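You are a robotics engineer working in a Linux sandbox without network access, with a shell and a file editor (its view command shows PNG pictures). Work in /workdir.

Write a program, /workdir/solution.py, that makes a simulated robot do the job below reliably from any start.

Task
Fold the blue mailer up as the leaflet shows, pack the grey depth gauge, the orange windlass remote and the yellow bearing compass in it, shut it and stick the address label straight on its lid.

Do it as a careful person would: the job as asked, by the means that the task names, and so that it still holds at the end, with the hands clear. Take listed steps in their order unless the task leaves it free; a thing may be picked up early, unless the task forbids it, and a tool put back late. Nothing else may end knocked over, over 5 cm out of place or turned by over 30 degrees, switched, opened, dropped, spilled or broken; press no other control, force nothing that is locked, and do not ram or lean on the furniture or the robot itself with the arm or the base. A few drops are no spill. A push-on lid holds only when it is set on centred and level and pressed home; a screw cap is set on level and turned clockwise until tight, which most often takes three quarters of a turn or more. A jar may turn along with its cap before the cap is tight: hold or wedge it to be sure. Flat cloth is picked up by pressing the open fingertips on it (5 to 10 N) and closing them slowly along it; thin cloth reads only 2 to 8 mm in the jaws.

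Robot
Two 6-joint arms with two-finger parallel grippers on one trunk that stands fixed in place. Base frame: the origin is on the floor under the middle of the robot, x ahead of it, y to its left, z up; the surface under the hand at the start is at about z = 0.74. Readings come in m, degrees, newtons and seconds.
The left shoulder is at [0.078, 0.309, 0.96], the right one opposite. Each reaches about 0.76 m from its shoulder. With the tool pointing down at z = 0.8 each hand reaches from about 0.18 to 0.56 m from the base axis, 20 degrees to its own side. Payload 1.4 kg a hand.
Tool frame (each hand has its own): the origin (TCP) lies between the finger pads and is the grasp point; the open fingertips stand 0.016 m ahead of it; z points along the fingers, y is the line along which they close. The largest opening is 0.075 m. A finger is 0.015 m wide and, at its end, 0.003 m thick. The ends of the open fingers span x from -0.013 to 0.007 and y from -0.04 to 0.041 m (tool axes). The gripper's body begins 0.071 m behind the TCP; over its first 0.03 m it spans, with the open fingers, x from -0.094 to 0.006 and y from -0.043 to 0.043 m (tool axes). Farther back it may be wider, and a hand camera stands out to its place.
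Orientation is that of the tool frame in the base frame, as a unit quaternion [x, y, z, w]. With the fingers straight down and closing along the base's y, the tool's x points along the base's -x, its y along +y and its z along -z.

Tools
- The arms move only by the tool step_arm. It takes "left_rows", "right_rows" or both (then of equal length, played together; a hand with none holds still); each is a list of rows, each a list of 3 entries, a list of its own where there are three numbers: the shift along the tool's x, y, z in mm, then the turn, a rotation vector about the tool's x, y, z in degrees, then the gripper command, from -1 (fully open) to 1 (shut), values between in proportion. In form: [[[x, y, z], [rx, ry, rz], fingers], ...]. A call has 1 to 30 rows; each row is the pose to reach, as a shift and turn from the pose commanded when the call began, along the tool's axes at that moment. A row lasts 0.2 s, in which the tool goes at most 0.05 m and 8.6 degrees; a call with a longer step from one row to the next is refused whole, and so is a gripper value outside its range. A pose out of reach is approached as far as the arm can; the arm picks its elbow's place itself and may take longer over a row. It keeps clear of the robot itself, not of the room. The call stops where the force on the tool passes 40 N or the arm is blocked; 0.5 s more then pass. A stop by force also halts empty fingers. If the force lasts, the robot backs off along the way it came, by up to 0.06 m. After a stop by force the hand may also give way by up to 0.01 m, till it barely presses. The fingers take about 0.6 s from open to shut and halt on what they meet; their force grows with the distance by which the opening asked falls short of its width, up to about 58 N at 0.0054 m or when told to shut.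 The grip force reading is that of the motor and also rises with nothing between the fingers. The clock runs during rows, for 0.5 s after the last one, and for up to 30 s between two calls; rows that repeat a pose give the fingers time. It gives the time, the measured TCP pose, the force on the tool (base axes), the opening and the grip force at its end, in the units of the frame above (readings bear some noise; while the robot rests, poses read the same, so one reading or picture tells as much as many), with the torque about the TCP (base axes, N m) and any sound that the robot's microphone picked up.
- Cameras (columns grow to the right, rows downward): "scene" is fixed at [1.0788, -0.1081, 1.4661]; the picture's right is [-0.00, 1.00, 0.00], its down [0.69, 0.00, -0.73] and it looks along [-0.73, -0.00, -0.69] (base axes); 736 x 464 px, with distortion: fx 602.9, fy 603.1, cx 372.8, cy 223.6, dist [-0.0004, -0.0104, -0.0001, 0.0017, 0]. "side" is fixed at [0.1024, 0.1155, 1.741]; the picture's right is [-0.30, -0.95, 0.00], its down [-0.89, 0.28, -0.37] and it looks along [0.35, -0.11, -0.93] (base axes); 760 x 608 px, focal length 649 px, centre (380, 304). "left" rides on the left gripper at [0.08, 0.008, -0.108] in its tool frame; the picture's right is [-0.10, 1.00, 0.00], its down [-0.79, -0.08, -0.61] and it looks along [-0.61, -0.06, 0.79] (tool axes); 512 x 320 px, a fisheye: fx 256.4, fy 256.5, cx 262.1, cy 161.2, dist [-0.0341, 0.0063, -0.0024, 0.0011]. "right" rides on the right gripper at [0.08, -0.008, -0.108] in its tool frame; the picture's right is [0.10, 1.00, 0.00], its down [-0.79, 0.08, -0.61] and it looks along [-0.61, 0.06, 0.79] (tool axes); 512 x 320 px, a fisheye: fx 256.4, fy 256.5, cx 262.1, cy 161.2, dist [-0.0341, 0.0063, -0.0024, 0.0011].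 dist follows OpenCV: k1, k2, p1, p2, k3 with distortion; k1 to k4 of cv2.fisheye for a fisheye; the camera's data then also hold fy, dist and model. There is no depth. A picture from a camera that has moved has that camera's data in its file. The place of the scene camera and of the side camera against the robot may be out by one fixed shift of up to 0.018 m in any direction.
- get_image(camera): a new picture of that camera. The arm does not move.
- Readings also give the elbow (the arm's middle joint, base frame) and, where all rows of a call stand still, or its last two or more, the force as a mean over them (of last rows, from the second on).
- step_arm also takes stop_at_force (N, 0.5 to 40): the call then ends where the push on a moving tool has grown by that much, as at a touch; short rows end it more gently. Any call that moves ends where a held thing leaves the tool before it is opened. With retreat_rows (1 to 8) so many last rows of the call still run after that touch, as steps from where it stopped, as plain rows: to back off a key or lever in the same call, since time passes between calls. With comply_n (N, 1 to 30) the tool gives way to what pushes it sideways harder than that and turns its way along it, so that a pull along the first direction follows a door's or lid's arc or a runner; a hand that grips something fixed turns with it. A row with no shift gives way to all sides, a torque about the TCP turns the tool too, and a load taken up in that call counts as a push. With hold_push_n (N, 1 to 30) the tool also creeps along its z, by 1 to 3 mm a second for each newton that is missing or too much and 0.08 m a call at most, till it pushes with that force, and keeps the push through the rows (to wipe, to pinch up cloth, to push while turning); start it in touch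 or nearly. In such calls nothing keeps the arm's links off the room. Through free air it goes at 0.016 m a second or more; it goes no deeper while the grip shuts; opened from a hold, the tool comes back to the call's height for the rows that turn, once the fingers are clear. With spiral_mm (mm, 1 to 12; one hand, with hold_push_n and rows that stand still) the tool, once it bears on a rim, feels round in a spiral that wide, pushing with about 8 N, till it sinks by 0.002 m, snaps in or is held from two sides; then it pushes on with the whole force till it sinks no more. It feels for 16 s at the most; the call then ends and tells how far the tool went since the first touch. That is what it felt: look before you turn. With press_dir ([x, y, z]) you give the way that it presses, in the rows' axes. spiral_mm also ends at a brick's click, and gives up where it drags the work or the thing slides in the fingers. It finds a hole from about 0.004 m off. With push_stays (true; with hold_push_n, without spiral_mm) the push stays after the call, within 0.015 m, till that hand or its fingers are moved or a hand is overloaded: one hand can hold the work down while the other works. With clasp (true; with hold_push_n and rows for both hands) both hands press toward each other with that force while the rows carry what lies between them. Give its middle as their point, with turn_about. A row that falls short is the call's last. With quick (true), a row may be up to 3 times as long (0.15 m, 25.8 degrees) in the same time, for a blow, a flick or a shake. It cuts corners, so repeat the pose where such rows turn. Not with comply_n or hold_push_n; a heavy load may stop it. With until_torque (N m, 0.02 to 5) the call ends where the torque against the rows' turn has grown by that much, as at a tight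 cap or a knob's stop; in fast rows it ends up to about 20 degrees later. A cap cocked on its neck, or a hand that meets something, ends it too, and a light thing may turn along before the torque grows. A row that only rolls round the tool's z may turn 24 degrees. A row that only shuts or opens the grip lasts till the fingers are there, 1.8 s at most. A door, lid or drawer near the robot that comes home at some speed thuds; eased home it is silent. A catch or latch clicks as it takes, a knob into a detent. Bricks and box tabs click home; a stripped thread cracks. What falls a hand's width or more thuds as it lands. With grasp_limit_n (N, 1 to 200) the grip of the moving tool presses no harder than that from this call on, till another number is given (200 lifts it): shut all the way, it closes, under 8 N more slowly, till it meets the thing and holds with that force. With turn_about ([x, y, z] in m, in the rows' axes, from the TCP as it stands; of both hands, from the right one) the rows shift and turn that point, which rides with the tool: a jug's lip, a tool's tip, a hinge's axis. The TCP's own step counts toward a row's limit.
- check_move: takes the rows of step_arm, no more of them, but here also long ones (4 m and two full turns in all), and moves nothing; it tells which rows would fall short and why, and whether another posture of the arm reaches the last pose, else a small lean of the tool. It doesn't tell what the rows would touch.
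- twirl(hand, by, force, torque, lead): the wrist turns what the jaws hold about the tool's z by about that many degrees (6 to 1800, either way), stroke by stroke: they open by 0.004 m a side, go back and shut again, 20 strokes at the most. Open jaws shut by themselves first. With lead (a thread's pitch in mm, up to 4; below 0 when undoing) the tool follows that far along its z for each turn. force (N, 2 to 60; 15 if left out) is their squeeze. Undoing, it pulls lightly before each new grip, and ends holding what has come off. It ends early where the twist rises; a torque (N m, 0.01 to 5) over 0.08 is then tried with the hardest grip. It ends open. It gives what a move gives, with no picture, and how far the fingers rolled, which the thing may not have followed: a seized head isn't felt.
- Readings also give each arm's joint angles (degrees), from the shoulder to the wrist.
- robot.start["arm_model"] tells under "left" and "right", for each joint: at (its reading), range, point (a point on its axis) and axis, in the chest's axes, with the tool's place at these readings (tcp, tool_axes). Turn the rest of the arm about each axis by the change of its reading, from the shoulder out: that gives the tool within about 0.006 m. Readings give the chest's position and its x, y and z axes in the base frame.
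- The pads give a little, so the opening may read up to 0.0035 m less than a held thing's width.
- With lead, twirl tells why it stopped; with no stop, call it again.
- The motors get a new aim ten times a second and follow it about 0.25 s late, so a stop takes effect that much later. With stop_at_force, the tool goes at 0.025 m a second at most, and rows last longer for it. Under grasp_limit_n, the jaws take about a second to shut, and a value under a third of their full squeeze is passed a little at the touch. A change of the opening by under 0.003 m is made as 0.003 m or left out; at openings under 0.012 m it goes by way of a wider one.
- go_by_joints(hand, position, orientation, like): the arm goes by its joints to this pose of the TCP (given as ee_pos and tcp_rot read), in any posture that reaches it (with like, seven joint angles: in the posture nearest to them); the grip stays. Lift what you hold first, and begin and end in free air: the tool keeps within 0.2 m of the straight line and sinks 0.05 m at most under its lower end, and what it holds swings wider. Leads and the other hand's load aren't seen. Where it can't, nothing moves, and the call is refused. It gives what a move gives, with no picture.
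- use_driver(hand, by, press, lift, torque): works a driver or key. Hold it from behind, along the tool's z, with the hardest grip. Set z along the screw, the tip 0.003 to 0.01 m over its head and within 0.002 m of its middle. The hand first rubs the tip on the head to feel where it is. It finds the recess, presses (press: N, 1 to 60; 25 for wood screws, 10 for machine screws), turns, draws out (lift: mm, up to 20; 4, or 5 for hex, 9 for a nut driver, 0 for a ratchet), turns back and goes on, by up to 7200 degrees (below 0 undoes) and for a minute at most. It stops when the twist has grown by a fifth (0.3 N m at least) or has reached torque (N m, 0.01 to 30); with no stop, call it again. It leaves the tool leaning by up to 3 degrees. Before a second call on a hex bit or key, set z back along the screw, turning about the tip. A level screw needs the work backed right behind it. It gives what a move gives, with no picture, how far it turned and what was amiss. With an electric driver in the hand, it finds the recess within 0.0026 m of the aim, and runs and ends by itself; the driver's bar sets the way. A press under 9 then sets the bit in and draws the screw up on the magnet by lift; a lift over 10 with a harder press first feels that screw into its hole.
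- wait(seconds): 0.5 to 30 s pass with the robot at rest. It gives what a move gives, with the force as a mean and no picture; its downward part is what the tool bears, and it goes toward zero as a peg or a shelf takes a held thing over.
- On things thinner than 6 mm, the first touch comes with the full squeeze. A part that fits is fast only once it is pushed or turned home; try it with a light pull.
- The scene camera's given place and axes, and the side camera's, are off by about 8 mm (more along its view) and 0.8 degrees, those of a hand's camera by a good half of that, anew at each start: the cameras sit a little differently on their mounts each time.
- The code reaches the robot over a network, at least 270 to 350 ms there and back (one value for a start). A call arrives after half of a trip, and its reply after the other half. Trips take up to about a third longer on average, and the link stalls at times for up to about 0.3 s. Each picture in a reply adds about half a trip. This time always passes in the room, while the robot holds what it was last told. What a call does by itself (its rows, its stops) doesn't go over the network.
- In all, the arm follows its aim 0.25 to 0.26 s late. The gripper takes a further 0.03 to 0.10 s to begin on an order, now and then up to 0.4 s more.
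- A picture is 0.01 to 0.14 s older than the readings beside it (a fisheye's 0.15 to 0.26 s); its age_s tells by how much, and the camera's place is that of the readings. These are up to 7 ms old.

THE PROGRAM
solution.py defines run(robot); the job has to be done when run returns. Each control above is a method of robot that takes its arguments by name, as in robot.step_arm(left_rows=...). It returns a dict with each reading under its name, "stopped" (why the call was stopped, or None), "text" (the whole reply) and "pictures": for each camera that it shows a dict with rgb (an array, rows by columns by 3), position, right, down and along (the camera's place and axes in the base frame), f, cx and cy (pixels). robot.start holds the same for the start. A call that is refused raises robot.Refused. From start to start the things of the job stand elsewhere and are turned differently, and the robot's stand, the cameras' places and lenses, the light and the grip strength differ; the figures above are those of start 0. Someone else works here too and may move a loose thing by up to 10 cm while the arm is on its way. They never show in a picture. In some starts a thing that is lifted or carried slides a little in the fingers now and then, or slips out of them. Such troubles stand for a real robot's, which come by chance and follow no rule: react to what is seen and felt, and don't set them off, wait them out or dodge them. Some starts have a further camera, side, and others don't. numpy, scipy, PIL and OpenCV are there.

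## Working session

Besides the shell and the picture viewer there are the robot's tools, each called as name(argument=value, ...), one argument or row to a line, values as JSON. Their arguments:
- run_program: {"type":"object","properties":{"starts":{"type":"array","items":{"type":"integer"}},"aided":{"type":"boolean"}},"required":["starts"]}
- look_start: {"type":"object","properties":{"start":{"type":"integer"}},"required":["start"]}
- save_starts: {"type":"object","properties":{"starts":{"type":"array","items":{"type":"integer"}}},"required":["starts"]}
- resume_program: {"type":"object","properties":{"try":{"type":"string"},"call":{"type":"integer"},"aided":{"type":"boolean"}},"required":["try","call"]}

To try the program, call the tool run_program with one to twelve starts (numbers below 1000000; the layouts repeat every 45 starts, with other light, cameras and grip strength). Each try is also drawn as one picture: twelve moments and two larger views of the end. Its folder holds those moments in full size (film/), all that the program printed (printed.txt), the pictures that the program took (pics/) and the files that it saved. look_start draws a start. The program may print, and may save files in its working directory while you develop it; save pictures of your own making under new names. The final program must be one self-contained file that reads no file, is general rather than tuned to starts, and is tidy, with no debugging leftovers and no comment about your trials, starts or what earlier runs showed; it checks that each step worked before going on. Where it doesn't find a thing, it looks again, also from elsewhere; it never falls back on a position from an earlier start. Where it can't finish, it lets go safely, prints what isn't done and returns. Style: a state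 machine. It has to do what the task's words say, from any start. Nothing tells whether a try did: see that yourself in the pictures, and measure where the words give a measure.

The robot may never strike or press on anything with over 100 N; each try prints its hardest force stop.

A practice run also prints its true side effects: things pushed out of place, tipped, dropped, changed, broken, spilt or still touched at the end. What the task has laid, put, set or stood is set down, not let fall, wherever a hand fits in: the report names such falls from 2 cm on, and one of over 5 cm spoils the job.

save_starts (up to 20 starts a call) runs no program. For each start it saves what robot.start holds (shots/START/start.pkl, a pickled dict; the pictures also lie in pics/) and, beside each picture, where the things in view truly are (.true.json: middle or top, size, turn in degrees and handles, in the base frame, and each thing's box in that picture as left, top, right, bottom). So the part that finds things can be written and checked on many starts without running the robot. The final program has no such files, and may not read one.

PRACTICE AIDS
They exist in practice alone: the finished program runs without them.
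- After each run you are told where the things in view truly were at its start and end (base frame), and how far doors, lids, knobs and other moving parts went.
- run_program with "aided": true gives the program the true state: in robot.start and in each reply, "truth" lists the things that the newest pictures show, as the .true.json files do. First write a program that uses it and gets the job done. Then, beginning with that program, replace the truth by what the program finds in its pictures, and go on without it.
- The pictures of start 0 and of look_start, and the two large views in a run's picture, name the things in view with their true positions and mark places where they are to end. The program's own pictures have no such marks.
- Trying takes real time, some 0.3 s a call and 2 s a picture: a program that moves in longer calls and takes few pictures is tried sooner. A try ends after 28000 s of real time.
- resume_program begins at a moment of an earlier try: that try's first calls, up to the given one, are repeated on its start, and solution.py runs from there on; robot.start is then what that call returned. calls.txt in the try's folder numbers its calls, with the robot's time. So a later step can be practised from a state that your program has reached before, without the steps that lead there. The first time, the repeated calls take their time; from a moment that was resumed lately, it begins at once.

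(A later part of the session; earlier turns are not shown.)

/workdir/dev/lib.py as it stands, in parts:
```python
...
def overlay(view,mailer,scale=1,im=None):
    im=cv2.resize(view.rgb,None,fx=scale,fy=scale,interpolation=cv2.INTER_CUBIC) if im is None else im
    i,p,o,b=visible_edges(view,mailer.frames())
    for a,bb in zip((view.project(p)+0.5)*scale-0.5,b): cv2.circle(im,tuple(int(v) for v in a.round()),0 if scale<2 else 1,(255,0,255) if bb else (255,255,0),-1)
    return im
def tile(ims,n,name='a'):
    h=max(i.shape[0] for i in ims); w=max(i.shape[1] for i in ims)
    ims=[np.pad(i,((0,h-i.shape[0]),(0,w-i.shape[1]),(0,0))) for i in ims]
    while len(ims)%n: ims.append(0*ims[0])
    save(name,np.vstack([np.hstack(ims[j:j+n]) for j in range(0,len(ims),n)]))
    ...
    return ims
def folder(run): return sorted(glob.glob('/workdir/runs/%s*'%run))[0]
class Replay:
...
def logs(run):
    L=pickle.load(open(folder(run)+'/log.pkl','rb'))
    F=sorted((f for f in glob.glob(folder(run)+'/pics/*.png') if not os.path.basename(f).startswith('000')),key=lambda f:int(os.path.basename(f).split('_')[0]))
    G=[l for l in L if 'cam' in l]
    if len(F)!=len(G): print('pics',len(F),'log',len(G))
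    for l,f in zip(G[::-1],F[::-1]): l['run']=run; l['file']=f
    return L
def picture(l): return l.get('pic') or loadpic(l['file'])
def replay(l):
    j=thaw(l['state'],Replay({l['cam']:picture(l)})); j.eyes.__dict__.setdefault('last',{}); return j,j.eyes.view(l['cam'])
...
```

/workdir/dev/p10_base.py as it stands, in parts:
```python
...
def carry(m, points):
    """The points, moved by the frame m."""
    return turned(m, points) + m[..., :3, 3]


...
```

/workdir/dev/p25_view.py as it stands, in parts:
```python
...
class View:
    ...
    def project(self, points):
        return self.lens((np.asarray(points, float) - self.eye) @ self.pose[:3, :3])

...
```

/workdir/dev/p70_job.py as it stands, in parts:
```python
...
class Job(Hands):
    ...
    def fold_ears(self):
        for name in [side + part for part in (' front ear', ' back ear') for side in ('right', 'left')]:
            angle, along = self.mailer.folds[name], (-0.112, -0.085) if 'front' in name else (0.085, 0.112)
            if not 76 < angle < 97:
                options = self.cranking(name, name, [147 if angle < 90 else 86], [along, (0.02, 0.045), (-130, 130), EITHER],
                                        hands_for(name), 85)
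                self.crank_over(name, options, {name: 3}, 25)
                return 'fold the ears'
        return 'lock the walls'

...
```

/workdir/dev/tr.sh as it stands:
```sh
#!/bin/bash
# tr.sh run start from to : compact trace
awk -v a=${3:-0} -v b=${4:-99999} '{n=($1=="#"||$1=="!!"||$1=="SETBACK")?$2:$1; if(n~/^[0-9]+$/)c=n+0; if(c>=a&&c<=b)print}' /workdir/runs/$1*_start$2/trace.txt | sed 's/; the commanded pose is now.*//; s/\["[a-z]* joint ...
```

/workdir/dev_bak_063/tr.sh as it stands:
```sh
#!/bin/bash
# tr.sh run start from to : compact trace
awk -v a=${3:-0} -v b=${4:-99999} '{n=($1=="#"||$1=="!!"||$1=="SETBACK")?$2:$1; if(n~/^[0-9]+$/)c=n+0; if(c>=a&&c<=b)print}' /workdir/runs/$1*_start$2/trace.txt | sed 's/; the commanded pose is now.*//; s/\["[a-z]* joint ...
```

```bash
cd /workdir/dev; grep -n "^def \|^[A-Z_, ]* = " p55_flap.py; sed -n '/^def roll/,/^def seat/p' p55_flap.py; sed -n 1,82p p20_model.py
```

```text
6:FINGER_RIM = np.array([(x, side * np.interp(-z, (-0.016, 0, 0.03, 0.055), (0.0025, 0.004, 0.012, 0.022)), z)
8:CREASE_MOMENTS, TABLE_FRICTION = (0.6, 1.1), 0.6
11:def depth_inside(name, points, way=None):
46:def corner(lean):
51:def sign(x):
55:def backed_off(pose, distance):
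59:def edge_pinch(mailer, name, along, flip, lean, top):
88:def springs_to(top):
93:def bending(mailer, *legs):
109:def crank(mailer, name, creases, fold, ease, press, along, out, slant, flip, gap=0.022):
138:def bearing(flap, rotation, along, depth, clear=0.0):
161:def crease_force(state, name, crease, contact):
168:def push(states, name, crease, along, depth, *angles):
196:def wall_parts(side):
200:def ears_of(side):
204:def roll(mailer, side, along, lean, tilt):
251:def seat(mailer, side, along, flip, askew, lean, opening):
265:def bear_down(states, pushes, press, u, v, yaw, lean, opening):
285:def wall_grip(states, side, press, along, depth, lean, flip):
305:def stroke(mailer, name, crease, top, end, press, *grip, gap=0.022):
def roll(mailer, side, along, lean, tilt):
    """Rolls a raised side wall over the ears and squeezes it shut; one finger leads it and the other backs it.

    The leading fingertip first pushes close to the narrow top strip, so that both of the strip's creases give.
    Their springs then share the bend, which takes the tabs down into their slots.
    """
    outer, top, inner = parts = wall_parts(side)
    flip, base, gap = SIDE[side], Flap(mailer.folded({outer: 0}), outer), 0.034
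    rest, touch = np.array([mailer.folds[name] for name in parts]), parts + ears_of(side)

    def state(folds):
        return mailer.folded(dict(zip(parts, folds)))

    def turned_by(degrees):
        return base.axes @ turn(Y, degrees) @ leaning(-90 * flip, 0, lean)

    def leading(folds, out, push, opening=gap, clear=0.0):
        folds = np.maximum(folds, rest)
        card = state(folds)
        flap = Flap(card, inner)
        contact = flap.point(along, out, -CARD / 2 - clear)
        pose = tool_at(turned_by(np.maximum(tilt, min(112 - folds.sum(), 48))), contact,
                       vector(corner(lean), -flip * (opening / 2 + np.interp(folds.sum(), (150, 190), (0.003, 0.001))), TIP))
        return Step(pose, opening, push * unit(flap.axes[:, 2] - 0.3 * (folds.sum() > 160) * base.axes[:, 0]), contact, card, touch)

    def combing(height, share, folds, opening=gap, down=0.0, told=None, cant=0.0):
        back = base.point(along, CARD / 2, height - CARD / 2)
        pose = tool_at(turned_by(share * tilt - cant), back, vector(corner(lean), flip * opening / 2, TIP))
        return Step(pose, opening, -down * Z - 0.8 * (told is None) * base.axes[:, 0], None, state(folds), touch, told)

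    enter, home, thick = leading(rest, 0.016, 0, 0.048, 0.007), (90, 85, 95), 0.0098
    bend = [leading((angle, 0, rest[2] + 3), 0.016, push, opening) for angle, push, opening in
            ((0, 0, 0.048), (60, 0.4, 0.041), (75, 0.7, gap))]
    bend += [leading(folds, out, push) for folds, out, push in (
        ((90, 6, 28), 0.016, 1.8), ((90, 14, 38), 0.016, 3.6), ((90, 30, 43), 0.016, 3.6), ((90, 48, 46), 0.018, 3.2),
        ((90, 64, 48), 0.024, 2.6))]
    return Manoeuvre(
        liking=-((lean + 25) / 50) ** 2 - ((tilt - 24) / 25) ** 2 + 5 * along, snug=0.3,
        hover=[Step(backed_off(enter.pose, 0.035), enter.opening, card=mailer, touch=touch)], enter=[enter], bend=bend,
        comb=[combing(height, share, folds, down=down) for height, share, folds, down in (
            (0.047, 0.7, (90, 70, 48), 3), (0.042, 0.3, (90, 85, 48), 4), (0.03, 0, (90, 98, 50), 4), (0.015, 0, (90, 98, 58), 3))],
        squeeze=[combing(0.015, 0, folds, opening, 1, cant=1) for opening, folds in ((0.025, (90, 90, 75)), (0.017, home))],
        shut=[combing(0.015, 0, home, thick, told=0, cant=cant) for cant in (1, 1, 5, 5)],
        drag=[combing(height, 0, home, thick, down, 0, 2) for height, down in ((0.015, 0), (0.013, 8), (0.009, 14))],
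        leave=[combing(height, 0, home, 0.026, told=0.026) for height in (0.012, 0.012, 0.09)])


def seat(mailer, side, along, flip, askew, lean, opening):


# ---------------------------------------------------------------- the mailer
# Its own frame lies on the table under the middle of the floor panel: u (x) points to the
# back wall, v (y) to the left. Outlines are in mm, for the flat blank.

TABLE = 0.74
CARD = 0.003


def on_table(spot):
    """The frame at (x, y, yaw) on the table."""
    spot = np.asarray(spot, float)
    return frame(turn(Z, spot[..., 2]), vector(spot[..., 0], spot[..., 1], TABLE))


def spot_of(place):
    return vector(place[0, 3], place[1, 3], yaw_of(place))


def mirrored(half):
    return list(half) + [(u, -v) for u, v in reversed(half)]


def mailer_panels():
    """name: (parent, point on the crease, crease axis, outline)"""
    tuck = [(248.4, 87.5), (286, 87.5), (294.4, 85.8), (301.6, 81), (306.3, 74), (308, 65.5)]
    panels = {
        'floor': (None, (0, 0), Z, mirrored([(-61.5, 103.3), (61.5, 103.3)])),
        'front': ('floor', (-61.5, 0), Y, mirrored([(-128.3, 100), (-61.5, 100)])),
        'back': ('floor', (61.5, 0), -Y, mirrored([(61.5, 100), (128.5, 100)])),
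        'lid': ('back', (128.5, 0), -Y, mirrored([(128.5, 92), (248.4, 92)])),
        'tuck': ('lid', (248.4, 0), -Y, mirrored(tuck)),
    }
    ear = [(65, 100), (65, 155), (67.5, 157.5), (111, 157.5), (124, 133), (126.3, 100)]
    wing = [(130, 92), (133.5, 105), (144, 121), (161, 136.5), (182, 150.5), (221, 150.5), (241, 92)]
    for name, s in SIDE.items():
        for part, parent, crease, outline in (
                ('front ear', 'front', 100, [(-u, v) for u, v in ear]),
                ('back ear', 'back', 100, ear),
                ('outer', 'floor', 103.3, [(-63, 103.3), (-63, 170.3), (63, 170.3), (63, 103.3)]),
                ('top', name + ' outer', 170.3, [(-59, 170.3), (-59, 177.1), (59, 177.1), (59, 170.3)]),
                ('inner', name + ' top', 177.1, [(-58.5, 177.1), (-56.5, 242.5), (56.5, 242.5), (58.5, 177.1)]),
                ('wing', 'lid', 92, wing)):
            panels[name + ' ' + part] = (parent, (0, s * crease), s * X, [(u, s * v) for u, v in outline])
    result = {}
    for name, (parent, point, axis, outline) in panels.items():
        outline = np.array(outline, float) / 1000
        if cv2.contourArea(outline.astype(np.float32), oriented=True) < 0:
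            outline = outline[::-1]
        result[name] = (parent, np.array([point[0] / 1000, point[1] / 1000, CARD / 2]), axis, outline)
    return result


PANELS = mailer_panels()
NAMES = list(PANELS)
CREASE_POINTS, CREASE_AXES = (np.array([panel[k] for panel in PANELS.values()]) for k in (1, 2))


class Mailer:
    """Where the mailer lies, how far each crease is folded (degrees) and with what share of its full moment it resists."""

    def __init__(self, place, folds=()):
        self.place = place
        self.folds = {name: 0.0 for name in NAMES[1:]} | dict(folds)
        self.efforts = dict.fromkeys(self.folds, 0.0)

    def folded(self, folds):
        return Mailer(self.place, self.folds | folds)

    def at(self, place):
        return Mailer(place, self.folds)

    def frames(self):
        """For each panel the frame that takes it from the flat blank to where it is."""
        frames = [self.place]
        for name, own in zip(NAMES[1:], hinge(CREASE_POINTS[1:], CREASE_AXES[1:], list(self.folds.values()))):
            frames.append(frames[NAMES.index(PANELS[name][0])] @ own)
        return np.array(frames)

    def panel(self, name):
        return self.frames()[NAMES.index(name)]
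```

```bash
cd /workdir/dev; for s in 0 1 2 4 6 7 8 9 10 11 12; do echo "== $s"; W=175 ./tr.sh 070 $s | awk '/lock the walls/{f=1} /fetch an item/{f=0} f' | grep "^#\|held.*op 3[0-9]\.. lag\|!!\|SETB" | grep -v "hoist the" | sed 's/t[0-9]* cpu[0-9]* //; s/RbkE=[0-9]* //; s/LbkE=[0-9]* //; s/.frE=[-0-9]* //g; s/lid=[-0-9]* //; s/.wing=[-0-9]* //g; s/lock the walls//; s/ F \[[^]]*\]//g' | cut -c1-90 | head -$([ $s = 2 ] && echo 3 || ([ $s = 9 ] && echo 32 || echo 14)) | paste -sd';' ; done
```

```text
== 0
# 378  | fr=87 bk=42 Rinner=18 Linner=18 LbkE=88;# 406  | fr=87 bk=42 Rinner=18 Linner=18 LbkE=88;# 425  | fr=87 Rinner=18 Louter=48 Linner=20; 453 held Louter=90.4 Linner=57.2 l op 34.0 lag 2.9 r op 2.0 lag 4.6; !! 460 None 'heard: click, click'];# 465  | fr=87 Rinner=18 Ltop=87 Linner=92;# 494  | Router=87 fr=88 Rinner=20 Ltop=87 Linner=92; 542 held Router=90.3 Rinner=54.9 l op 9.0 lag 5.0 r op 34.2 lag 1.4; !! 548 None 'heard: click, click'];# 553  | fr=88 Rtop=80 Rinner=99 Ltop=87 Linner=92
== 1
# 390  | bk=37 Rinner=18 Linner=11;# 415  | bk=37 Rinner=18 Linner=11;# 431  | Louter=86 Rinner=18 Linner=15; 455 held Louter=90.4 Linner=56.8 l op 34.2 lag 4.7 r op 2.1 lag 3.5; !! 464 None 'heard: click, click'];# 469  | Ltop=82 Rinner=18 Linner=98;# 501  | Ltop=82 Rinner=20 Linner=97; 547 held Router=90.4 Rinner=55.8 l op 9.0 lag 5.4 r op 34.2 lag 2.1; !! 553 None 'heard: click, click'];# 558  | Rtop=80 Ltop=84 Rinner=99 Linner=96
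== 2
# 554  | bk=41 Rinner=12 Linner=18 LfrE=87;# 581  | bk=41 Rinner=12 Linner=18 LfrE=87;# 602  | bk=92 Rinner=12 Linner=20 Louter=82
== 4
# 435  | Rinner=15 Linner=11 bk=43;# 463  | Rinner=15 Linner=11 bk=43;# 482  | Rinner=15 Linner=13 Louter=85 LfrE=88; 508 held Louter=90.3 Linner=57.0 l op 34.1 lag 6.8 r op 1.9 lag 3.9; !! 512 row 1 (left hand): the held thing left the tool; !! 517 None 'heard: click, click'];# 522  | Rinner=15 Linner=99 Ltop=80;# 552  | Rinner=20 Linner=99 Ltop=81; 596 held Router=90.4 Rinner=55.7 l op 9.0 lag 4.2 r op 34.1 lag 1.3; !! 602 None 'heard: click, click'];# 607  | Rinner=99 Rtop=80 Linner=97 Ltop=82
== 6
# 553  | bk=42 fr=84 Rinner=13 Linner=12; SETBACK 553 there is no room for the hands hoist_back/begin/prepare;# 605  | bk=42 fr=84 Rinner=13 Linner=12;# 619  | bk=92 fr=84 Louter=46 Rinner=13 Linner=15; 652 held Louter=89.6 Linner=86.9 l op 33.6 lag 3.0 r op 2.1 lag 4.1;# 672  | fr=84 Louter=52 Rinner=13 Ltop=41 Linner=65; 697 held Louter=90.3 Linner=95.7 l op 33.8 lag 3.7 r op 2.1 lag 5.1;# 716  | fr=84 Louter=52 Rinner=13 Ltop=41 Linner=69; 743 held Louter=90.3 Linner=97.8 l op 34.0 lag 5.8 r op 2.1 lag 7.9;# 756  | fr=84 Louter=52 Rinner=13 Ltop=41 Linner=69; 780 held Louter=90.0 Linner=98.1 l op 34.4 lag 2.9 r op 2.1 lag 7.5;# 796  | fr=87 Louter=52 Rinner=13 Ltop=41 Linner=70; 820 held Louter=90.4 Linner=98.7 l op 33.8 lag 4.8 r op 2.1 lag 8.4;# 836  | fr=87 Louter=52 Rinner=13 Ltop=41 Linner=70
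== 7
# 406  | bk=42 Rinner=18 Linner=16;# 433  | bk=42 Rinner=18 Linner=16;# 449  | Louter=85 Rinner=18 Linner=18; 472 held Louter=90.4 Linner=55.7 l op 34.2 lag 1.9 r op 2.0 lag 3.0; !! 478 None 'heard: click, click'];# 483  | Ltop=80 Rinner=18 Linner=99;# 511  | Router=85 Ltop=81 Rinner=20 Linner=99; 558 held Router=90.4 Rinner=56.2 l op 9.0 lag 2.8 r op 34.2 lag 1.6; !! 567 None 'heard: click, click'];# 572  | Rtop=81 Ltop=81 Rinner=99 Linner=98
== 8
# 411  | fr=84 bk=38 Linner=12 Rinner=16;# 443  | fr=84 bk=38 Linner=12 Rinner=16;# 459  | fr=84 Louter=88 Linner=14 Rinner=16; 481 held Louter=90.3 Linner=55.9 l op 34.2 lag 1.8 r op 2.1 lag 6.1; !! 489 None 'heard: click, click'];# 494  | fr=84 Ltop=80 Linner=99 Rinner=16;# 519  | fr=88 Router=88 Ltop=80 Linner=99 Rinner=18; 567 held Router=90.4 Rinner=54.7 l op 9.0 lag 5.4 r op 34.2 lag 1.8; !! 573 None 'heard: click, click'];# 578  | fr=88 Rtop=80 Ltop=82 Linner=98 Rinner=100
== 9
# 454  | bk=40 Rinner=18 Linner=18 LfrE=88;# 482  | bk=40 Rinner=18 Linner=18 LfrE=88;# 498  | Rinner=18 Louter=85 Linner=22 LfrE=88; 522 held Louter=90.4 Linner=55.7 l op 34.5 lag 2.0 r op 2.0 lag 6.1;# 539  | Rinner=18 Ltop=70 Linner=108;# 563  | Rinner=18 Ltop=70 Linner=107;# 588  | Rinner=18 Ltop=70 Linner=105;# 614  | Rinner=18 Ltop=54 Linner=62 LfrE=88;# 640  | Rinner=18 Ltop=50 Louter=52 Linner=65 LfrE=88;# 667  | Rinner=18 Ltop=50 Louter=52 Linner=65 LfrE=88; !! 696 row 3 (left hand): the force on the tool passed its limit at 40 N; SETBACK 696 row 3 (left hand): the force on the tool passed its limit at 40 N;# 712  | Rinner=18 Ltop=56 Louter=52 Linner=60 LfrE=88; 747 held Louter=78.2 Linner=59.9 l op 34.2 lag 46.6 r op 2.0 lag 11.4; !! 758 row 3 (left hand): the arm was blocked; SETBACK 758 row 3 (left hand): the arm was blocked;# 773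  | Rinner=18 Ltop=52 Louter=78 Linner=64 LfrE=88; 811 held Louter=78.2 Linner=72.1 l op 34.2 lag 51.3 r op 2.3 lag 10.3; !! 815 row 1 (left hand): the arm was blocked; SETBACK 815 row 1 (left hand): the arm was blocked;# 824  | Rinner=18 Ltop=48 Louter=78 Linner=64 LfrE=88; !! 862 stopped (left hand): the force on the tool passed its limit at 40 N; 863 held Louter=88.8 Linner=84.5 l op 33.9 lag 13.7 r op 2.0 lag 7.3;# 883  | Rinner=18 Ltop=75 Linner=104; !! 897 None 'heard: click, click', 'stops so far: 4, the hardest at 40 N'];# 909  | Rinner=18 Ltop=75 Linner=104; !! 911 None ['right hand out of reach, approached as far as the arm can: row 10 (row 10: ; SETBACK 911 the arm fell short of a pose lock_walls/raise_side/begin/prepare/slide/slide/; !! 912 None ['left hand out of reach, approached as far as the arm can: row 1 (row 1: the; SETBACK 912 the arm fell short of a pose recover/withdraw/move/play;# 924  | Rinner=18 Ltop=93 Linner=86;# 975  | bk=86 Router=46 Rinner=20 Linner=88
== 10
# 364  | Rinner=16 fr=85 Linner=12 bk=43 LfrE=87;# 386  | Rinner=16 fr=85 Linner=12 bk=43 LfrE=87;# 401  | Rinner=16 fr=85 Louter=86 Linner=16; 419 held Louter=90.4 Linner=55.2 l op 34.2 lag 2.4 r op 2.1 lag 2.8; !! 430 None 'heard: click, click'];# 435  | Rinner=16 fr=85 Ltop=85 Linner=95;# 456  | Rinner=18 Router=86 fr=88 Ltop=85 Linner=94; 508 held Router=90.3 Rinner=56.2 l op 9.0 lag 5.0 r op 34.0 lag 3.7; !! 510 row 1 (right hand): the held thing left the tool; !! 512 row 1 (right hand): the held thing left the tool;# 519  | Rinner=99 Rtop=80 fr=88 Ltop=85 Linner=94
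== 11
# 402  | Rinner=18 Linner=18 bk=43 fr=86;# 431  | Rinner=18 Linner=18 bk=43 fr=86;# 446  | Rinner=18 Linner=20 Louter=47 fr=86; 469 held Louter=90.3 Linner=55.0 l op 34.1 lag 0.7 r op 1.9 lag 2.3; !! 475 None 'heard: click, click'];# 480  | Rinner=18 Linner=100 Ltop=80 fr=86;# 509  | Rinner=20 Router=46 Linner=99 Ltop=80 fr=88 lid=-2; 559 held Router=90.4 Rinner=54.0 l op 9.0 lag 5.5 r op 34.4 lag 3.3; !! 569 None 'heard: click, click'];# 574  | Rinner=99 Rtop=80 Linner=98 Ltop=81 fr=88
== 12
# 438  | fr=88 bk=42 Linner=11 Rinner=18;# 479  | fr=88 bk=43 Linner=11 Rinner=18;# 498  | fr=88 Router=87 Linner=11 Rinner=20; 528 held Router=90.4 Rinner=54.9 l op 2.0 lag 4.3 r op 34.3 lag 0.9; !! 534 None 'heard: click, click'];# 539  | fr=88 Linner=11 Rtop=80 Rinner=99;# 574  | fr=88 Louter=88 Linner=15 Rtop=81 Rinner=99; 623 held Louter=90.4 Linner=55.4 l op 34.3 lag 2.1 r op 9.0 lag 2.0; !! 630 None 'heard: click, click'];# 635  | fr=88 Ltop=84 Linner=96 Rtop=82 Rinner=97
```

```bash
cd /workdir/dev; export OMP_NUM_THREADS=1 OPENBLAS_NUM_THREADS=1; cat > t61.py <<'E'
from lib import *
def crop(l,size=130,scale=3):
    j,v=replay(l); c=v.project(carry(j.mailer.place,(0,0.09,0.05)))
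    im=overlay(v,j.mailer,scale) if 'ov' in sys.argv else cv2.resize(v.rgb,None,fx=scale,fy=scale,interpolation=cv2.INTER_CUBIC)
    x,y=np.clip(c-size/2,0,v.size-size).astype(int)*scale
    im=im[y:y+size*scale,x:x+size*scale].copy(); cv2.putText(im,'%s %d'%(l['run'][4:],l['n']),(5,18),0,0.6,(255,255,0),2); return im
ims=[]
for run,ns in eval(sys.argv[1]).items():
    for l in logs('070_start%d/'%run if 0 else '070_start%d'%run):
        if l['n'] in ns: ims.append(crop(l) if l['cam']=='scene' else cv2.resize(picture(l)['rgb'][:,56:456],(390,312)))
tile(ims,4)
E
sed -i "s#def folder(run): return sorted(glob.glob('/workdir/runs/%s\*'%run))\[0\]#def folder(run): return sorted(glob.glob('/workdir/runs/%s*'%run),key=len)[0]#" lib.py
python3 t61.py "{2:[605,606,632,644],6:[622,623,624,625,652],9:[501,502,503,522,534,535,538]}"; W=200 ./tr.sh 070 6 553 672 | grep -v grasp; W=200 ./tr.sh 070 9 498 615
```

```text
 553 look lsl q0.73 (0.340 0.000 -16) LfrE=87 | 
# 553 fold the ears t1198 cpu188 | bk=42 fr=84 RfrE=87 LbkE=88 lid=-6 LfrE=87 Rinner=13 Linner=12
# 553 lock the walls t1198 cpu188 | bk=42 fr=84 RfrE=87 LbkE=88 lid=-6 LfrE=87 Rinner=13 Linner=12
# 553 hoist the back t1198 cpu188 | bk=42 fr=84 RfrE=87 LbkE=88 lid=-6 LfrE=87 Rinner=13 Linner=12
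 choose -0.2 r [0.115, 0.029, 57.128, 0.934] [ 1.6 -0.2 2. 0.3 2. -0.1 0.2 2.3] 6s
 station -0.4 (0.335 -0.010 -35) r 8s
 station -0.4 (0.345 0.033 -5) l 9s
 SETBACK 553 there is no room for the hands hoist_back/begin/prepare
 560 look ls q0.74 (0.339 -0.001 -16) | 
 562 look ls q0.75 (0.339 -0.001 -16) | 
# 562 hoist the back t1245 cpu211 | bk=42 fr=84 RfrE=87 LbkE=88 lid=-6 LfrE=87 Rinner=13 Linner=12
 choose -0.1 r [0.115, 0.033, 59.002, 0.978] [ 1.4 -0.1 2. 0.4 2. -0.1 -0. 2.5] 6s
 station 0.2 (0.357 -0.006 -35) r 9s
 station -0.8 (0.339 0.068 5) l 9s
 choose 1.6 r [0.099, 0.039, 39.328, 0.616] 2s
 570 look rs q0.76 (0.340 0.000 -16) | 
 581 look rs q0.74 (0.358 -0.005 -36) | 
 slide True (0.357 -0.006 -35) -> (0.358 -0.005 -36)
 choose 0.3 r [0.115, 0.02, 49.235, 0.69] [1.9 0.3 2. 1.2 2. 0.3 0.4 2.2] help 1.6 [0.0, 0.16, 89.56, -1.01, 0.05] 12s
 586 look ls q0.76 (0.358 -0.005 -36) | 
 595 look rs q0.74 (0.357 -0.005 -36) | 
 605 look ls q0.77 (0.356 -0.005 -36) | bk 91/42 RbkE 90/97
# 605 lock the walls t1351 cpu250 | bk=42 fr=84 RbkE=97 RfrE=87 LbkE=88 lid=-6 LfrE=87 Rinner=13 Linner=12
 610 look ls q0.73 (0.356 -0.008 -36) | RbkE 90/97
 616 held Louter=85.3 Linner=24.6 l op 0.0 lag 2.1 F [ 1. 1. -0.] r op 2.1 lag 2.2 F [1. 1. 7.]
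 619 look ls q0.77 (0.355 -0.008 -36) Louter=45 Linner=18 | RbkE 90/96 Linner 18/15
# 619 lock the walls t1382 cpu253 | bk=92 fr=84 RbkE=96 Louter=46 RfrE=87 lid=-6 LfrE=87 Rinner=13 Linner=15
 623 look ls q0.78 (0.355 -0.009 -36) | RbkE 90/96 Linner 17/15
 652 held Louter=89.6 Linner=86.9 l op 33.6 lag 3.0 F [-1. 1. 1.] r op 2.1 lag 4.1 F [-1. -0. 7.]
 666 look ls q0.78 (0.353 -0.009 -36) Louter=52 Linner=19? | RbkE 91/97 Linner 98/65
 668 look lsl q0.75 (0.354 -0.009 -36) Louter=52 Linner=23? | RbkE 91/97 Linner 98/65
 670 look lsll q0.76 (0.355 -0.009 -36) Louter=52 Linner=23? | RbkE 91/97 Linner 98/65
 672 look lslll q0.75 (0.354 -0.010 -37) Louter=51 Linner=19? | RbkE 91/97 Linner 98/65
# 672 lock the walls t1475 cpu271 | fr=84 RbkE=97 Louter=52 RfrE=87 lid=-6 LfrE=88 Rinner=13 Ltop=41 Linner=65
 498 look ls q0.73 (0.377 -0.091 -33) Louter=45 Linner=22 | RbkE 88/94 Louter 45/85
# 498 lock the walls t1035 cpu158 | RbkE=94 RfrE=87 Rinner=18 Louter=85 Linner=22 LfrE=88
 502 look ls q0.67 (0.377 -0.094 -33) | RbkE 88/94
 522 held Louter=90.4 Linner=55.7 l op 34.5 lag 2.0 F [2. 2. 3.] r op 2.0 lag 6.1 F [-0. -1. 7.]
 532 look ls q0.76 (0.376 -0.093 -33) Louter=91 Linner=98? | RbkE 88/94 Linner 98/110 LfrE 87/90
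 534 look lsl q0.73 (0.374 -0.093 -33) Louter=90 Linner=38? | RbkE 88/94 Linner 98/110 LfrE 87/90
 536 look lsll q0.71 (0.375 -0.093 -33) Louter=91 Linner=103? | RbkE 88/94 fr 92/89 Linner 98/110 LfrE 86/90
 539 look lslll q0.69 (0.375 -0.093 -33) Louter=91 Linner=98 | RbkE 89/94 lid 1/-1 Linner 98/108 LfrE 86/90
# 539 lock the walls t1121 cpu174 | RbkE=94 RfrE=87 Rinner=18 Ltop=70 Linner=108
 543 look ls q0.74 (0.375 -0.092 -33) | RbkE 89/94 lid 2/-1 Linner 98/108 LfrE 86/90 tuck -3/-0
 556 look ls q0.71 (0.375 -0.091 -33) Louter=91 Linner=97? | RbkE 89/94 lid 2/-1 Linner 98/108 LfrE 86/90 tuck -3/-0
 559 look lsl q0.75 (0.375 -0.092 -33) Louter=90 Linner=98? | RbkE 89/94 lid 2/-1 Linner 98/108 LfrE 86/90 tuck -3/-0
 561 look lsll q0.74 (0.374 -0.092 -33) Louter=90 Linner=98? | RbkE 89/94 lid 1/-1 Linner 98/107 LfrE 85/90 tuck -3/-0
 563 look lslll q0.70 (0.375 -0.093 -33) Louter=90 Linner=98? | RbkE 89/94 lid 1/-1 Linner 98/107 LfrE 85/90 tuck -3/-0
# 563 lock the walls t1167 cpu188 | RbkE=94 RfrE=87 Rinner=18 Ltop=70 Linner=107
 568 look ls q0.71 (0.374 -0.092 -33) | RbkE 89/94 lid 1/-1 Linner 98/107 LfrE 85/90 tuck -3/-0
 581 look ls q0.68 (0.374 -0.092 -33) Louter=90 Linner=97? | RbkE 89/94 lid 1/-1 Linner 98/106 LfrE 85/90 tuck -3/-0
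 584 look lsl q0.72 (0.374 -0.093 -33) Louter=89 Linner=98? | RbkE 89/94 lid 1/-1 Linner 98/106 LfrE 85/90 tuck -3/-0
 586 look lsll q0.66 (0.374 -0.093 -33) Louter=89 Linner=97? | RbkE 89/94 lid 1/-1 Linner 98/106 LfrE 85/90 tuck -3/-0
 588 look lslll q0.66 (0.375 -0.093 -33) Louter=90 Linner=97? | RbkE 89/94 lid 1/-1 Linner 98/105 LfrE 85/90 tuck -3/-0
# 588 lock the walls t1208 cpu203 | RbkE=94 RfrE=87 Rinner=18 Ltop=70 Linner=105
 591 look ls q0.73 (0.374 -0.093 -33) | RbkE 89/94 lid 1/-1 Linner 98/104 LfrE 85/90 tuck -3/-0
 607 look ls q0.75 (0.375 -0.092 -33) Louter=90 Linner=95? | RbkE 89/94 lid 1/-1 Linner 98/103 LfrE 85/90 tuck -3/-0
 610 look lsl q0.70 (0.375 -0.092 -33) Louter=90 Linner=94? | RbkE 89/94 lid 1/-1 Linner 98/102 LfrE 85/90 tuck -3/-0
 612 look lsll q0.67 (0.375 -0.092 -33) Louter=90 Linner=94? | RbkE 89/94 lid 1/-1 Linner 98/62 tuck -3/-0
 614 look lslll q0.60 (0.375 -0.092 -33) Louter=91? Linner=92? | RbkE 89/94 lid 2/-1 Linner 98/62 tuck -3/-0
# 614 lock the walls t1254 cpu218 | RbkE=94 RfrE=87 Rinner=18 Ltop=54 Linner=62 LfrE=88
```

View /workdir/v/a.png

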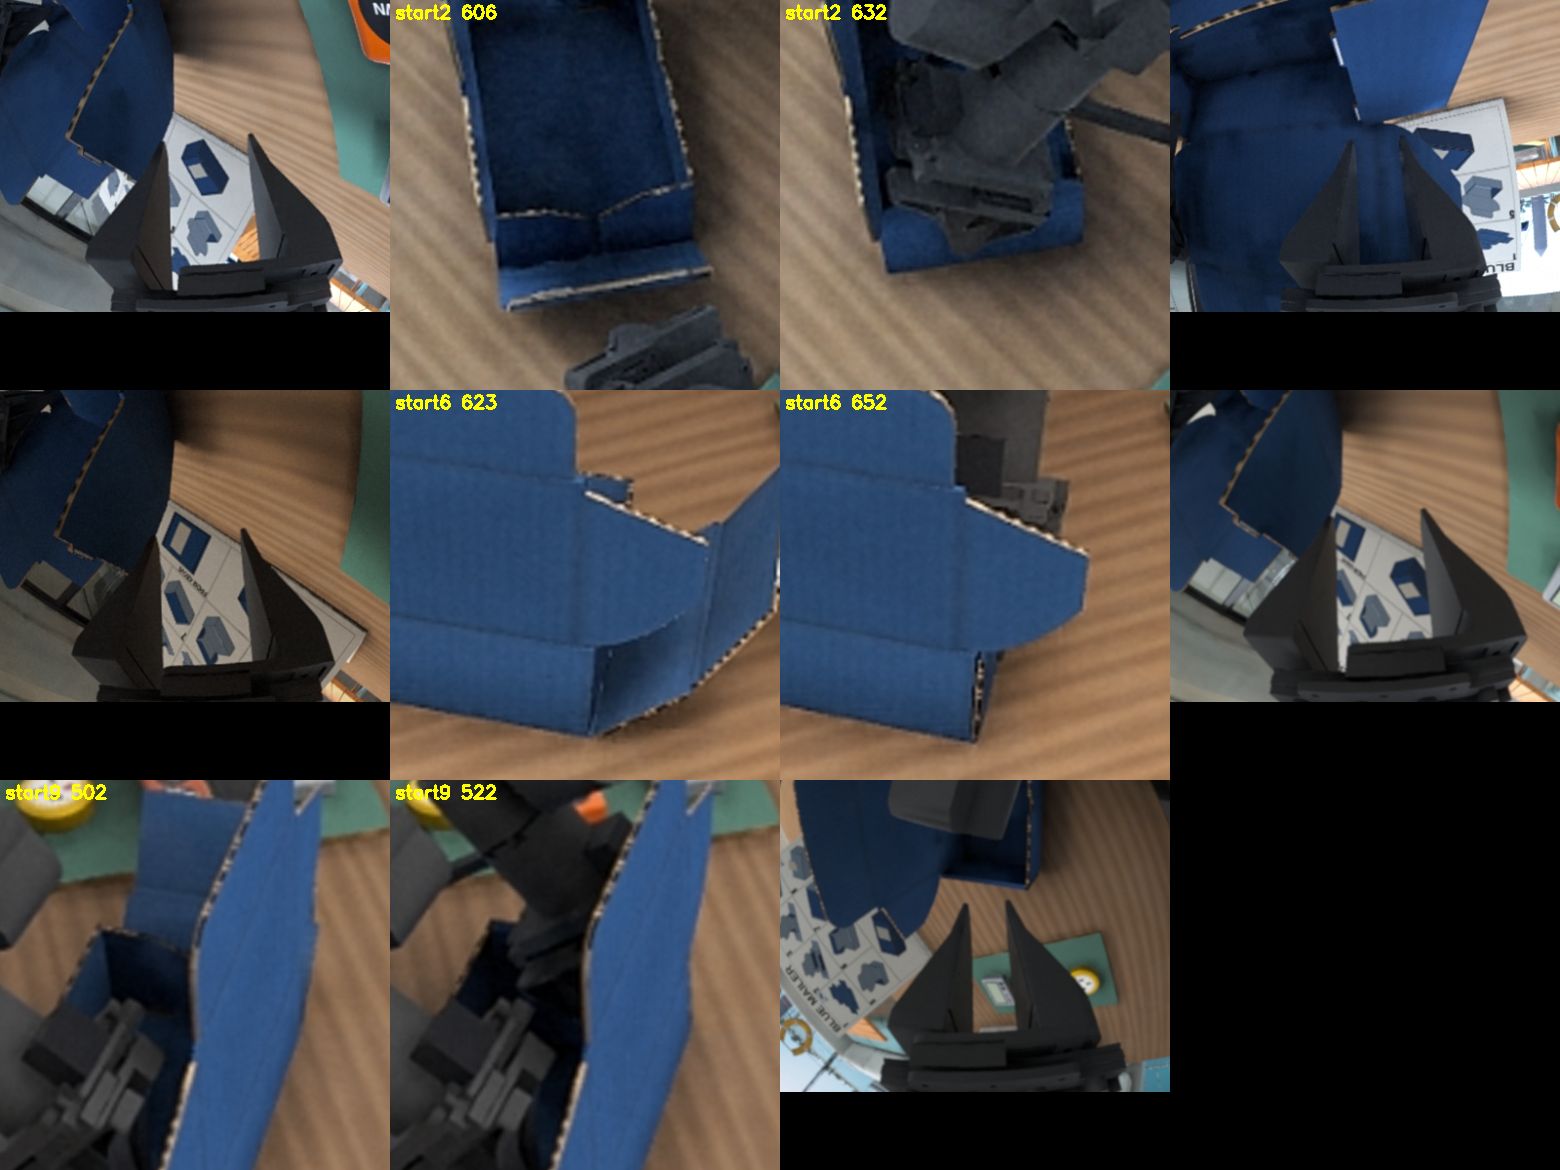

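```bash
cd /workdir/dev; cat p40_arm.py
```

```text
# ---------------------------------------------------------------- moving the arms

STIFFNESS = np.radians([80, 80, 80, 10, 10, 10.0])
FRICTION = np.array([0.16, 0.38, 0.25, 0.24, 0.26, 0.22])
SLACK = np.array([0.15, 0.15, 0.2, 0.25, 0.2, 0.25])
SAG = np.array([0, 0.05, 0.08, 0.45, 0.28, 0])
LINK_MASSES = np.array([0, 1.2, 0.98, 0.47, 0.36, 0.6])
LINK_CENTRES = np.array([(0, 0, 0), (0, 0, 0.13), (0.12, 0, 0.05), (0.06, 0, 0.05), (0.03, 0, 0), (0.08, 0, 0)])


class Setback(Exception):
    """A step did not go as it should."""


def gravity_torque(frames):
    borne = np.triu(np.ones((6, 6))) * LINK_MASSES
    centres = borne @ carry(frames[..., :6, :, :], LINK_CENTRES)
    twists = joint_twists(frames)
    return -9.81 * (twists[..., 2] * borne.sum(1) + (twists[..., 3:] * cross(centres, Z)).sum(-1))


class Step:
    """A true pose of the tool with its opening, and the force that the point `at` is to exert there.

    `card` is the mailer as it will then be, `touch` names the panels that the fingers may touch, and `told` is the
    opening asked for where it differs from the one expected. A step that is `loose` does not move with the mailer.
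    """

    loose = False

    def __init__(self, pose, opening, force=(0, 0, 0), at=None, card=None, touch=(), told=None, moment=(0, 0, 0)):
        self.pose, self.opening, self.force, self.moment = pose, opening, np.asarray(force, float), np.asarray(moment, float)
        self.at = carry(pose, (0, 0, TIP)) if at is None else at
        self.card, self.touch, self.told = card, touch, opening if told is None else told

    def boosted(self, factor):
        return Step(self.pose, self.opening, self.force * factor, self.at, self.card, self.touch, self.told, self.moment)

    def moved(self, m):
        m = np.eye(4) if self.loose else m
        return Step(m @ self.pose, self.opening, turned(m, self.force), carry(m, self.at), self.card, self.touch, self.told,
                    turned(m, self.moment))

    def yielding(self, frames):
        """How far each joint's aim has to lie beyond its place for the force."""
        return (joint_torques(frames, self.at, self.force) + (joint_twists(frames)[..., 3:] * self.moment[..., None, :]).sum(-1)) / STIFFNESS


class Arm:
    """One arm: what it was last told, and how its readings relate to where it truly is."""

    def __init__(self, hand, reading):
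        self.hand = hand
        self.nominal, self.true = Linkage(hand), Linkage(hand)
        self.read(reading)
        self.aim, self.grip = self.reading.copy(), self.opening
        self.errors = np.array([np.zeros(6), SAG])
        self.mount = np.eye(4)
        self.seen, self.trim, self.heading, self.load, self.bias = np.zeros((5, 6))
        self.goal, self.step, self.adrift = self.reading.copy(), None, False

    def read(self, reading):
        self.reading = self.nominal.solve(pose_of(self.hand, reading))[0]
        self.opening = reading[self.hand + '_opening']
        self.squeeze = reading[self.hand + '_grasp_force']
        self.force = np.array(reading[self.hand + '_ft_force'])

    def error(self, q):
        """How far the joints truly are from these readings: by a fixed amount, and by the weight on each."""
        return self.errors[0] + self.errors[1] * gravity_torque(self.nominal.frames(q)) + self.seen

    def joints_at(self, q):
        return q + self.error(q)

    def reading_at(self, joints):
        return joints - self.error(joints - self.errors[0])

    @property
    def joints(self):
        return self.joints_at(self.reading)

    @property
    def pose(self):
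        return self.true.tool(self.joints)

    @property
    def meant(self):
        """The true pose that the arm was last sent to."""
        return self.true.tool(self.joints_at(self.goal))

    def row(self, goal, load, opening):
        """The aim that brings the joints to goal against their friction and a load."""
        self.heading = np.where(abs(goal - self.goal) > 0.02, np.sign(goal - self.goal), self.heading)
        self.goal, self.load = goal, load
        return np.clip(goal + load + self.trim + FRICTION * self.heading, JOINT_LOW + 0.3, JOINT_HIGH - 0.3), opening

    def resync(self):
        self.aim, self.goal = self.reading.copy(), self.reading.copy()
        self.heading, self.load = np.zeros((2, 6))
        self.adrift = True


class Motion:
    """Plays steps on the robot and keeps both arms' state."""

    def __init__(self, robot):
        self.robot, self.reply, self.clicks = robot, robot.start, 0
        self.arms = {hand: Arm(hand, robot.start) for hand in SIDE}

    def order(self, tool, **arguments):
        try:
            self.reply = reply = getattr(self.robot, tool)(**arguments)
        except self.robot.Refused as refusal:
            for hand in SIDE:
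                if hand + '_rows' in arguments:
                    self.arms[hand].resync()
            raise Setback(f'a move was refused: {refusal}')
        self.clicks += sum(line.count('click') for line in reply['text'].splitlines() if line.startswith('heard'))
        for arm in self.arms.values():
            arm.read(reply)

    def wait(self, seconds):
        self.order('wait', seconds=seconds)

    def anchor(self, hand):
        """In free air: tells the robot outright where the arm is to be, so that both count their moves from there."""
        arm = self.arms[hand]
        arm.resync()
        pose = arm.nominal.tool(arm.aim)
        with contextlib.suppress(Setback):
            self.order('go_by_joints', hand=hand, position=pose[:3, 3].tolist(), like=self.reply[hand + '_joint angles'],
                       orientation=Rotation.from_matrix(pose[:3, :3]).as_quat().tolist())
            arm.trim, arm.adrift = np.zeros(6), False

    def rows_for(self, paths, speed, rate):
        """The rows for each hand, and for each row the number of the step that it leads to."""
        rows, numbers, shares = {hand: [] for hand in paths}, [], np.linspace(0, 1, 5)[:, None]
        for k in range(max(len(path) for path in paths.values())):
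            legs, count = {}, 1
            for hand, path in paths.items():
                arm, step = self.arms[hand], path[min(k, len(path) - 1)]
                joints = arm.true.solve(step.pose)[0]
                goal, load = arm.reading_at(joints), step.yielding(arm.true.frames(joints))
                arm.bias = arm.bias * load.any()
                load = load + arm.bias
                legs[hand] = (arm.goal, goal, arm.load, load, step.told)
                for extra, most, most_turn in ((0, speed, rate), (1, 0.035, 6.5)):
                    poses = arm.nominal.tool((arm.goal + extra * arm.load) * (1 - shares) + (goal + extra * load) * shares)
                    way, angle = 4 * np.max(apart(poses[:-1], poses[1:]), axis=1)
                    count = max(count, math.ceil(max(way / most, angle / most_turn) - 0.01))
            for hand, (a, b, load_a, load_b, opening) in legs.items():
                for t in np.arange(1, count + 1) / count:
                    rows[hand].append(self.arms[hand].row(a + t * (b - a), load_a + t * (load_b - load_a), opening))
            numbers += [k] * count
        return rows, numbers

    def play(self, paths, speed=0.03, rate=6.5, slips=0, **options):
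        """Goes through the steps of one or both hands.

        speed (m) and rate (degrees) are the most for one row; slips is how often a hold may be lost on the way.
        """
        rows, numbers = self.rows_for(paths, speed, rate)
        for k in range(0, len(numbers), 30):
            call = {}
            for hand, aims in rows.items():
                arm = self.arms[hand]
                back = inverse(arm.nominal.tool(arm.aim))
                moves = [(back @ arm.nominal.tool(q), opening) for q, opening in aims[k:k + 30]]
                call[hand + '_rows'] = [[(m[:3, 3] * 1000).tolist(), np.degrees(rotvec(m[:3, :3])).tolist(),
                                         float(np.clip(1 - 2 * opening / OPEN, -1, 1))] for m, opening in moves]
                arm.aim, arm.grip = aims[k:k + 30][-1]
            self.order('step_arm', **call, **options)
            if self.reply['stopped'] or 'out of reach' in self.reply['text']:
                holds = {hand: [arm.step] for hand, arm in self.arms.items() if hand not in paths and arm.load.any()}
                for hand in SIDE if self.reply['stopped'] else paths:
                    self.arms[hand].resync()
                slip = re.search(r'row (\d+).*left the tool', self.reply['stopped'] or '')
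                if slip and slips:
                    rest = {hand: path[min(numbers[k + int(slip[1]) - 1], len(path) - 1):] for hand, path in paths.items()}
                    return self.play(rest | holds, speed, rate, slips - 1, **options)
                raise Setback(self.reply['stopped'] or 'the arm fell short of a pose')
        for hand, path in paths.items():
            self.arms[hand].step = path[-1]

    def move(self, hand, steps, **options):
        self.play({hand: steps if isinstance(steps, list) else [steps]}, **options)

    def bear(self, hand, steps, boost=1.0, **options):
        """Goes through steps that push on something, with as much more or less force as it takes to keep up."""
        arm = self.arms[hand]
        for step in steps:
            self.move(hand, step.boosted(boost), **options)
            if size(step.force) > 0.5:
                torques = joint_torques(arm.true.frames(arm.joints), step.at, step.force)
                lack = torques @ (arm.goal - arm.reading) / (torques @ (torques / STIFFNESS))
                boost = float(np.clip(boost + 0.5 * lack, 0.3, 2.2))
        return boost

    def follow(self, paths, within=0.0015, **options):
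        """Goes through the steps one by one, and makes up for what the first hand lags behind them."""
        arm = self.arms[next(iter(paths))]
        for steps in zip(*paths.values()):
            for attempt in range(3):
                self.play({name: [step] for name, step in zip(paths, steps)}, **options)
                if size(carry(arm.pose, (0, 0, TIP)) - carry(arm.meant, (0, 0, TIP))) < within:
                    break
                arm.bias = np.clip(arm.bias + 0.7 * (arm.goal - arm.reading), -3, 3)

    def settle(self, hands, within=0.0012):
        """In free air: takes up what the joints still lack of their goal."""
        for attempt in range(3):
            paths = {}
            for hand in hands:
                arm = self.arms[hand]
                pose, (way, angle) = arm.meant, apart(arm.pose, arm.meant)
                lack = arm.goal - arm.reading
                if abs(lack).max() > 4:
                    arm.resync()
                    paths[hand] = [Step(pose, arm.grip)]
                elif way > within or angle > 0.6:
                    arm.trim = np.clip(arm.trim + 0.8 * lack, -2, 2)
                    arm.goal = np.where(abs(lack) > 0.08, arm.reading, arm.goal)
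                    paths[hand] = [Step(pose, arm.grip)]
            if not paths:
                return
            self.play(paths)
```

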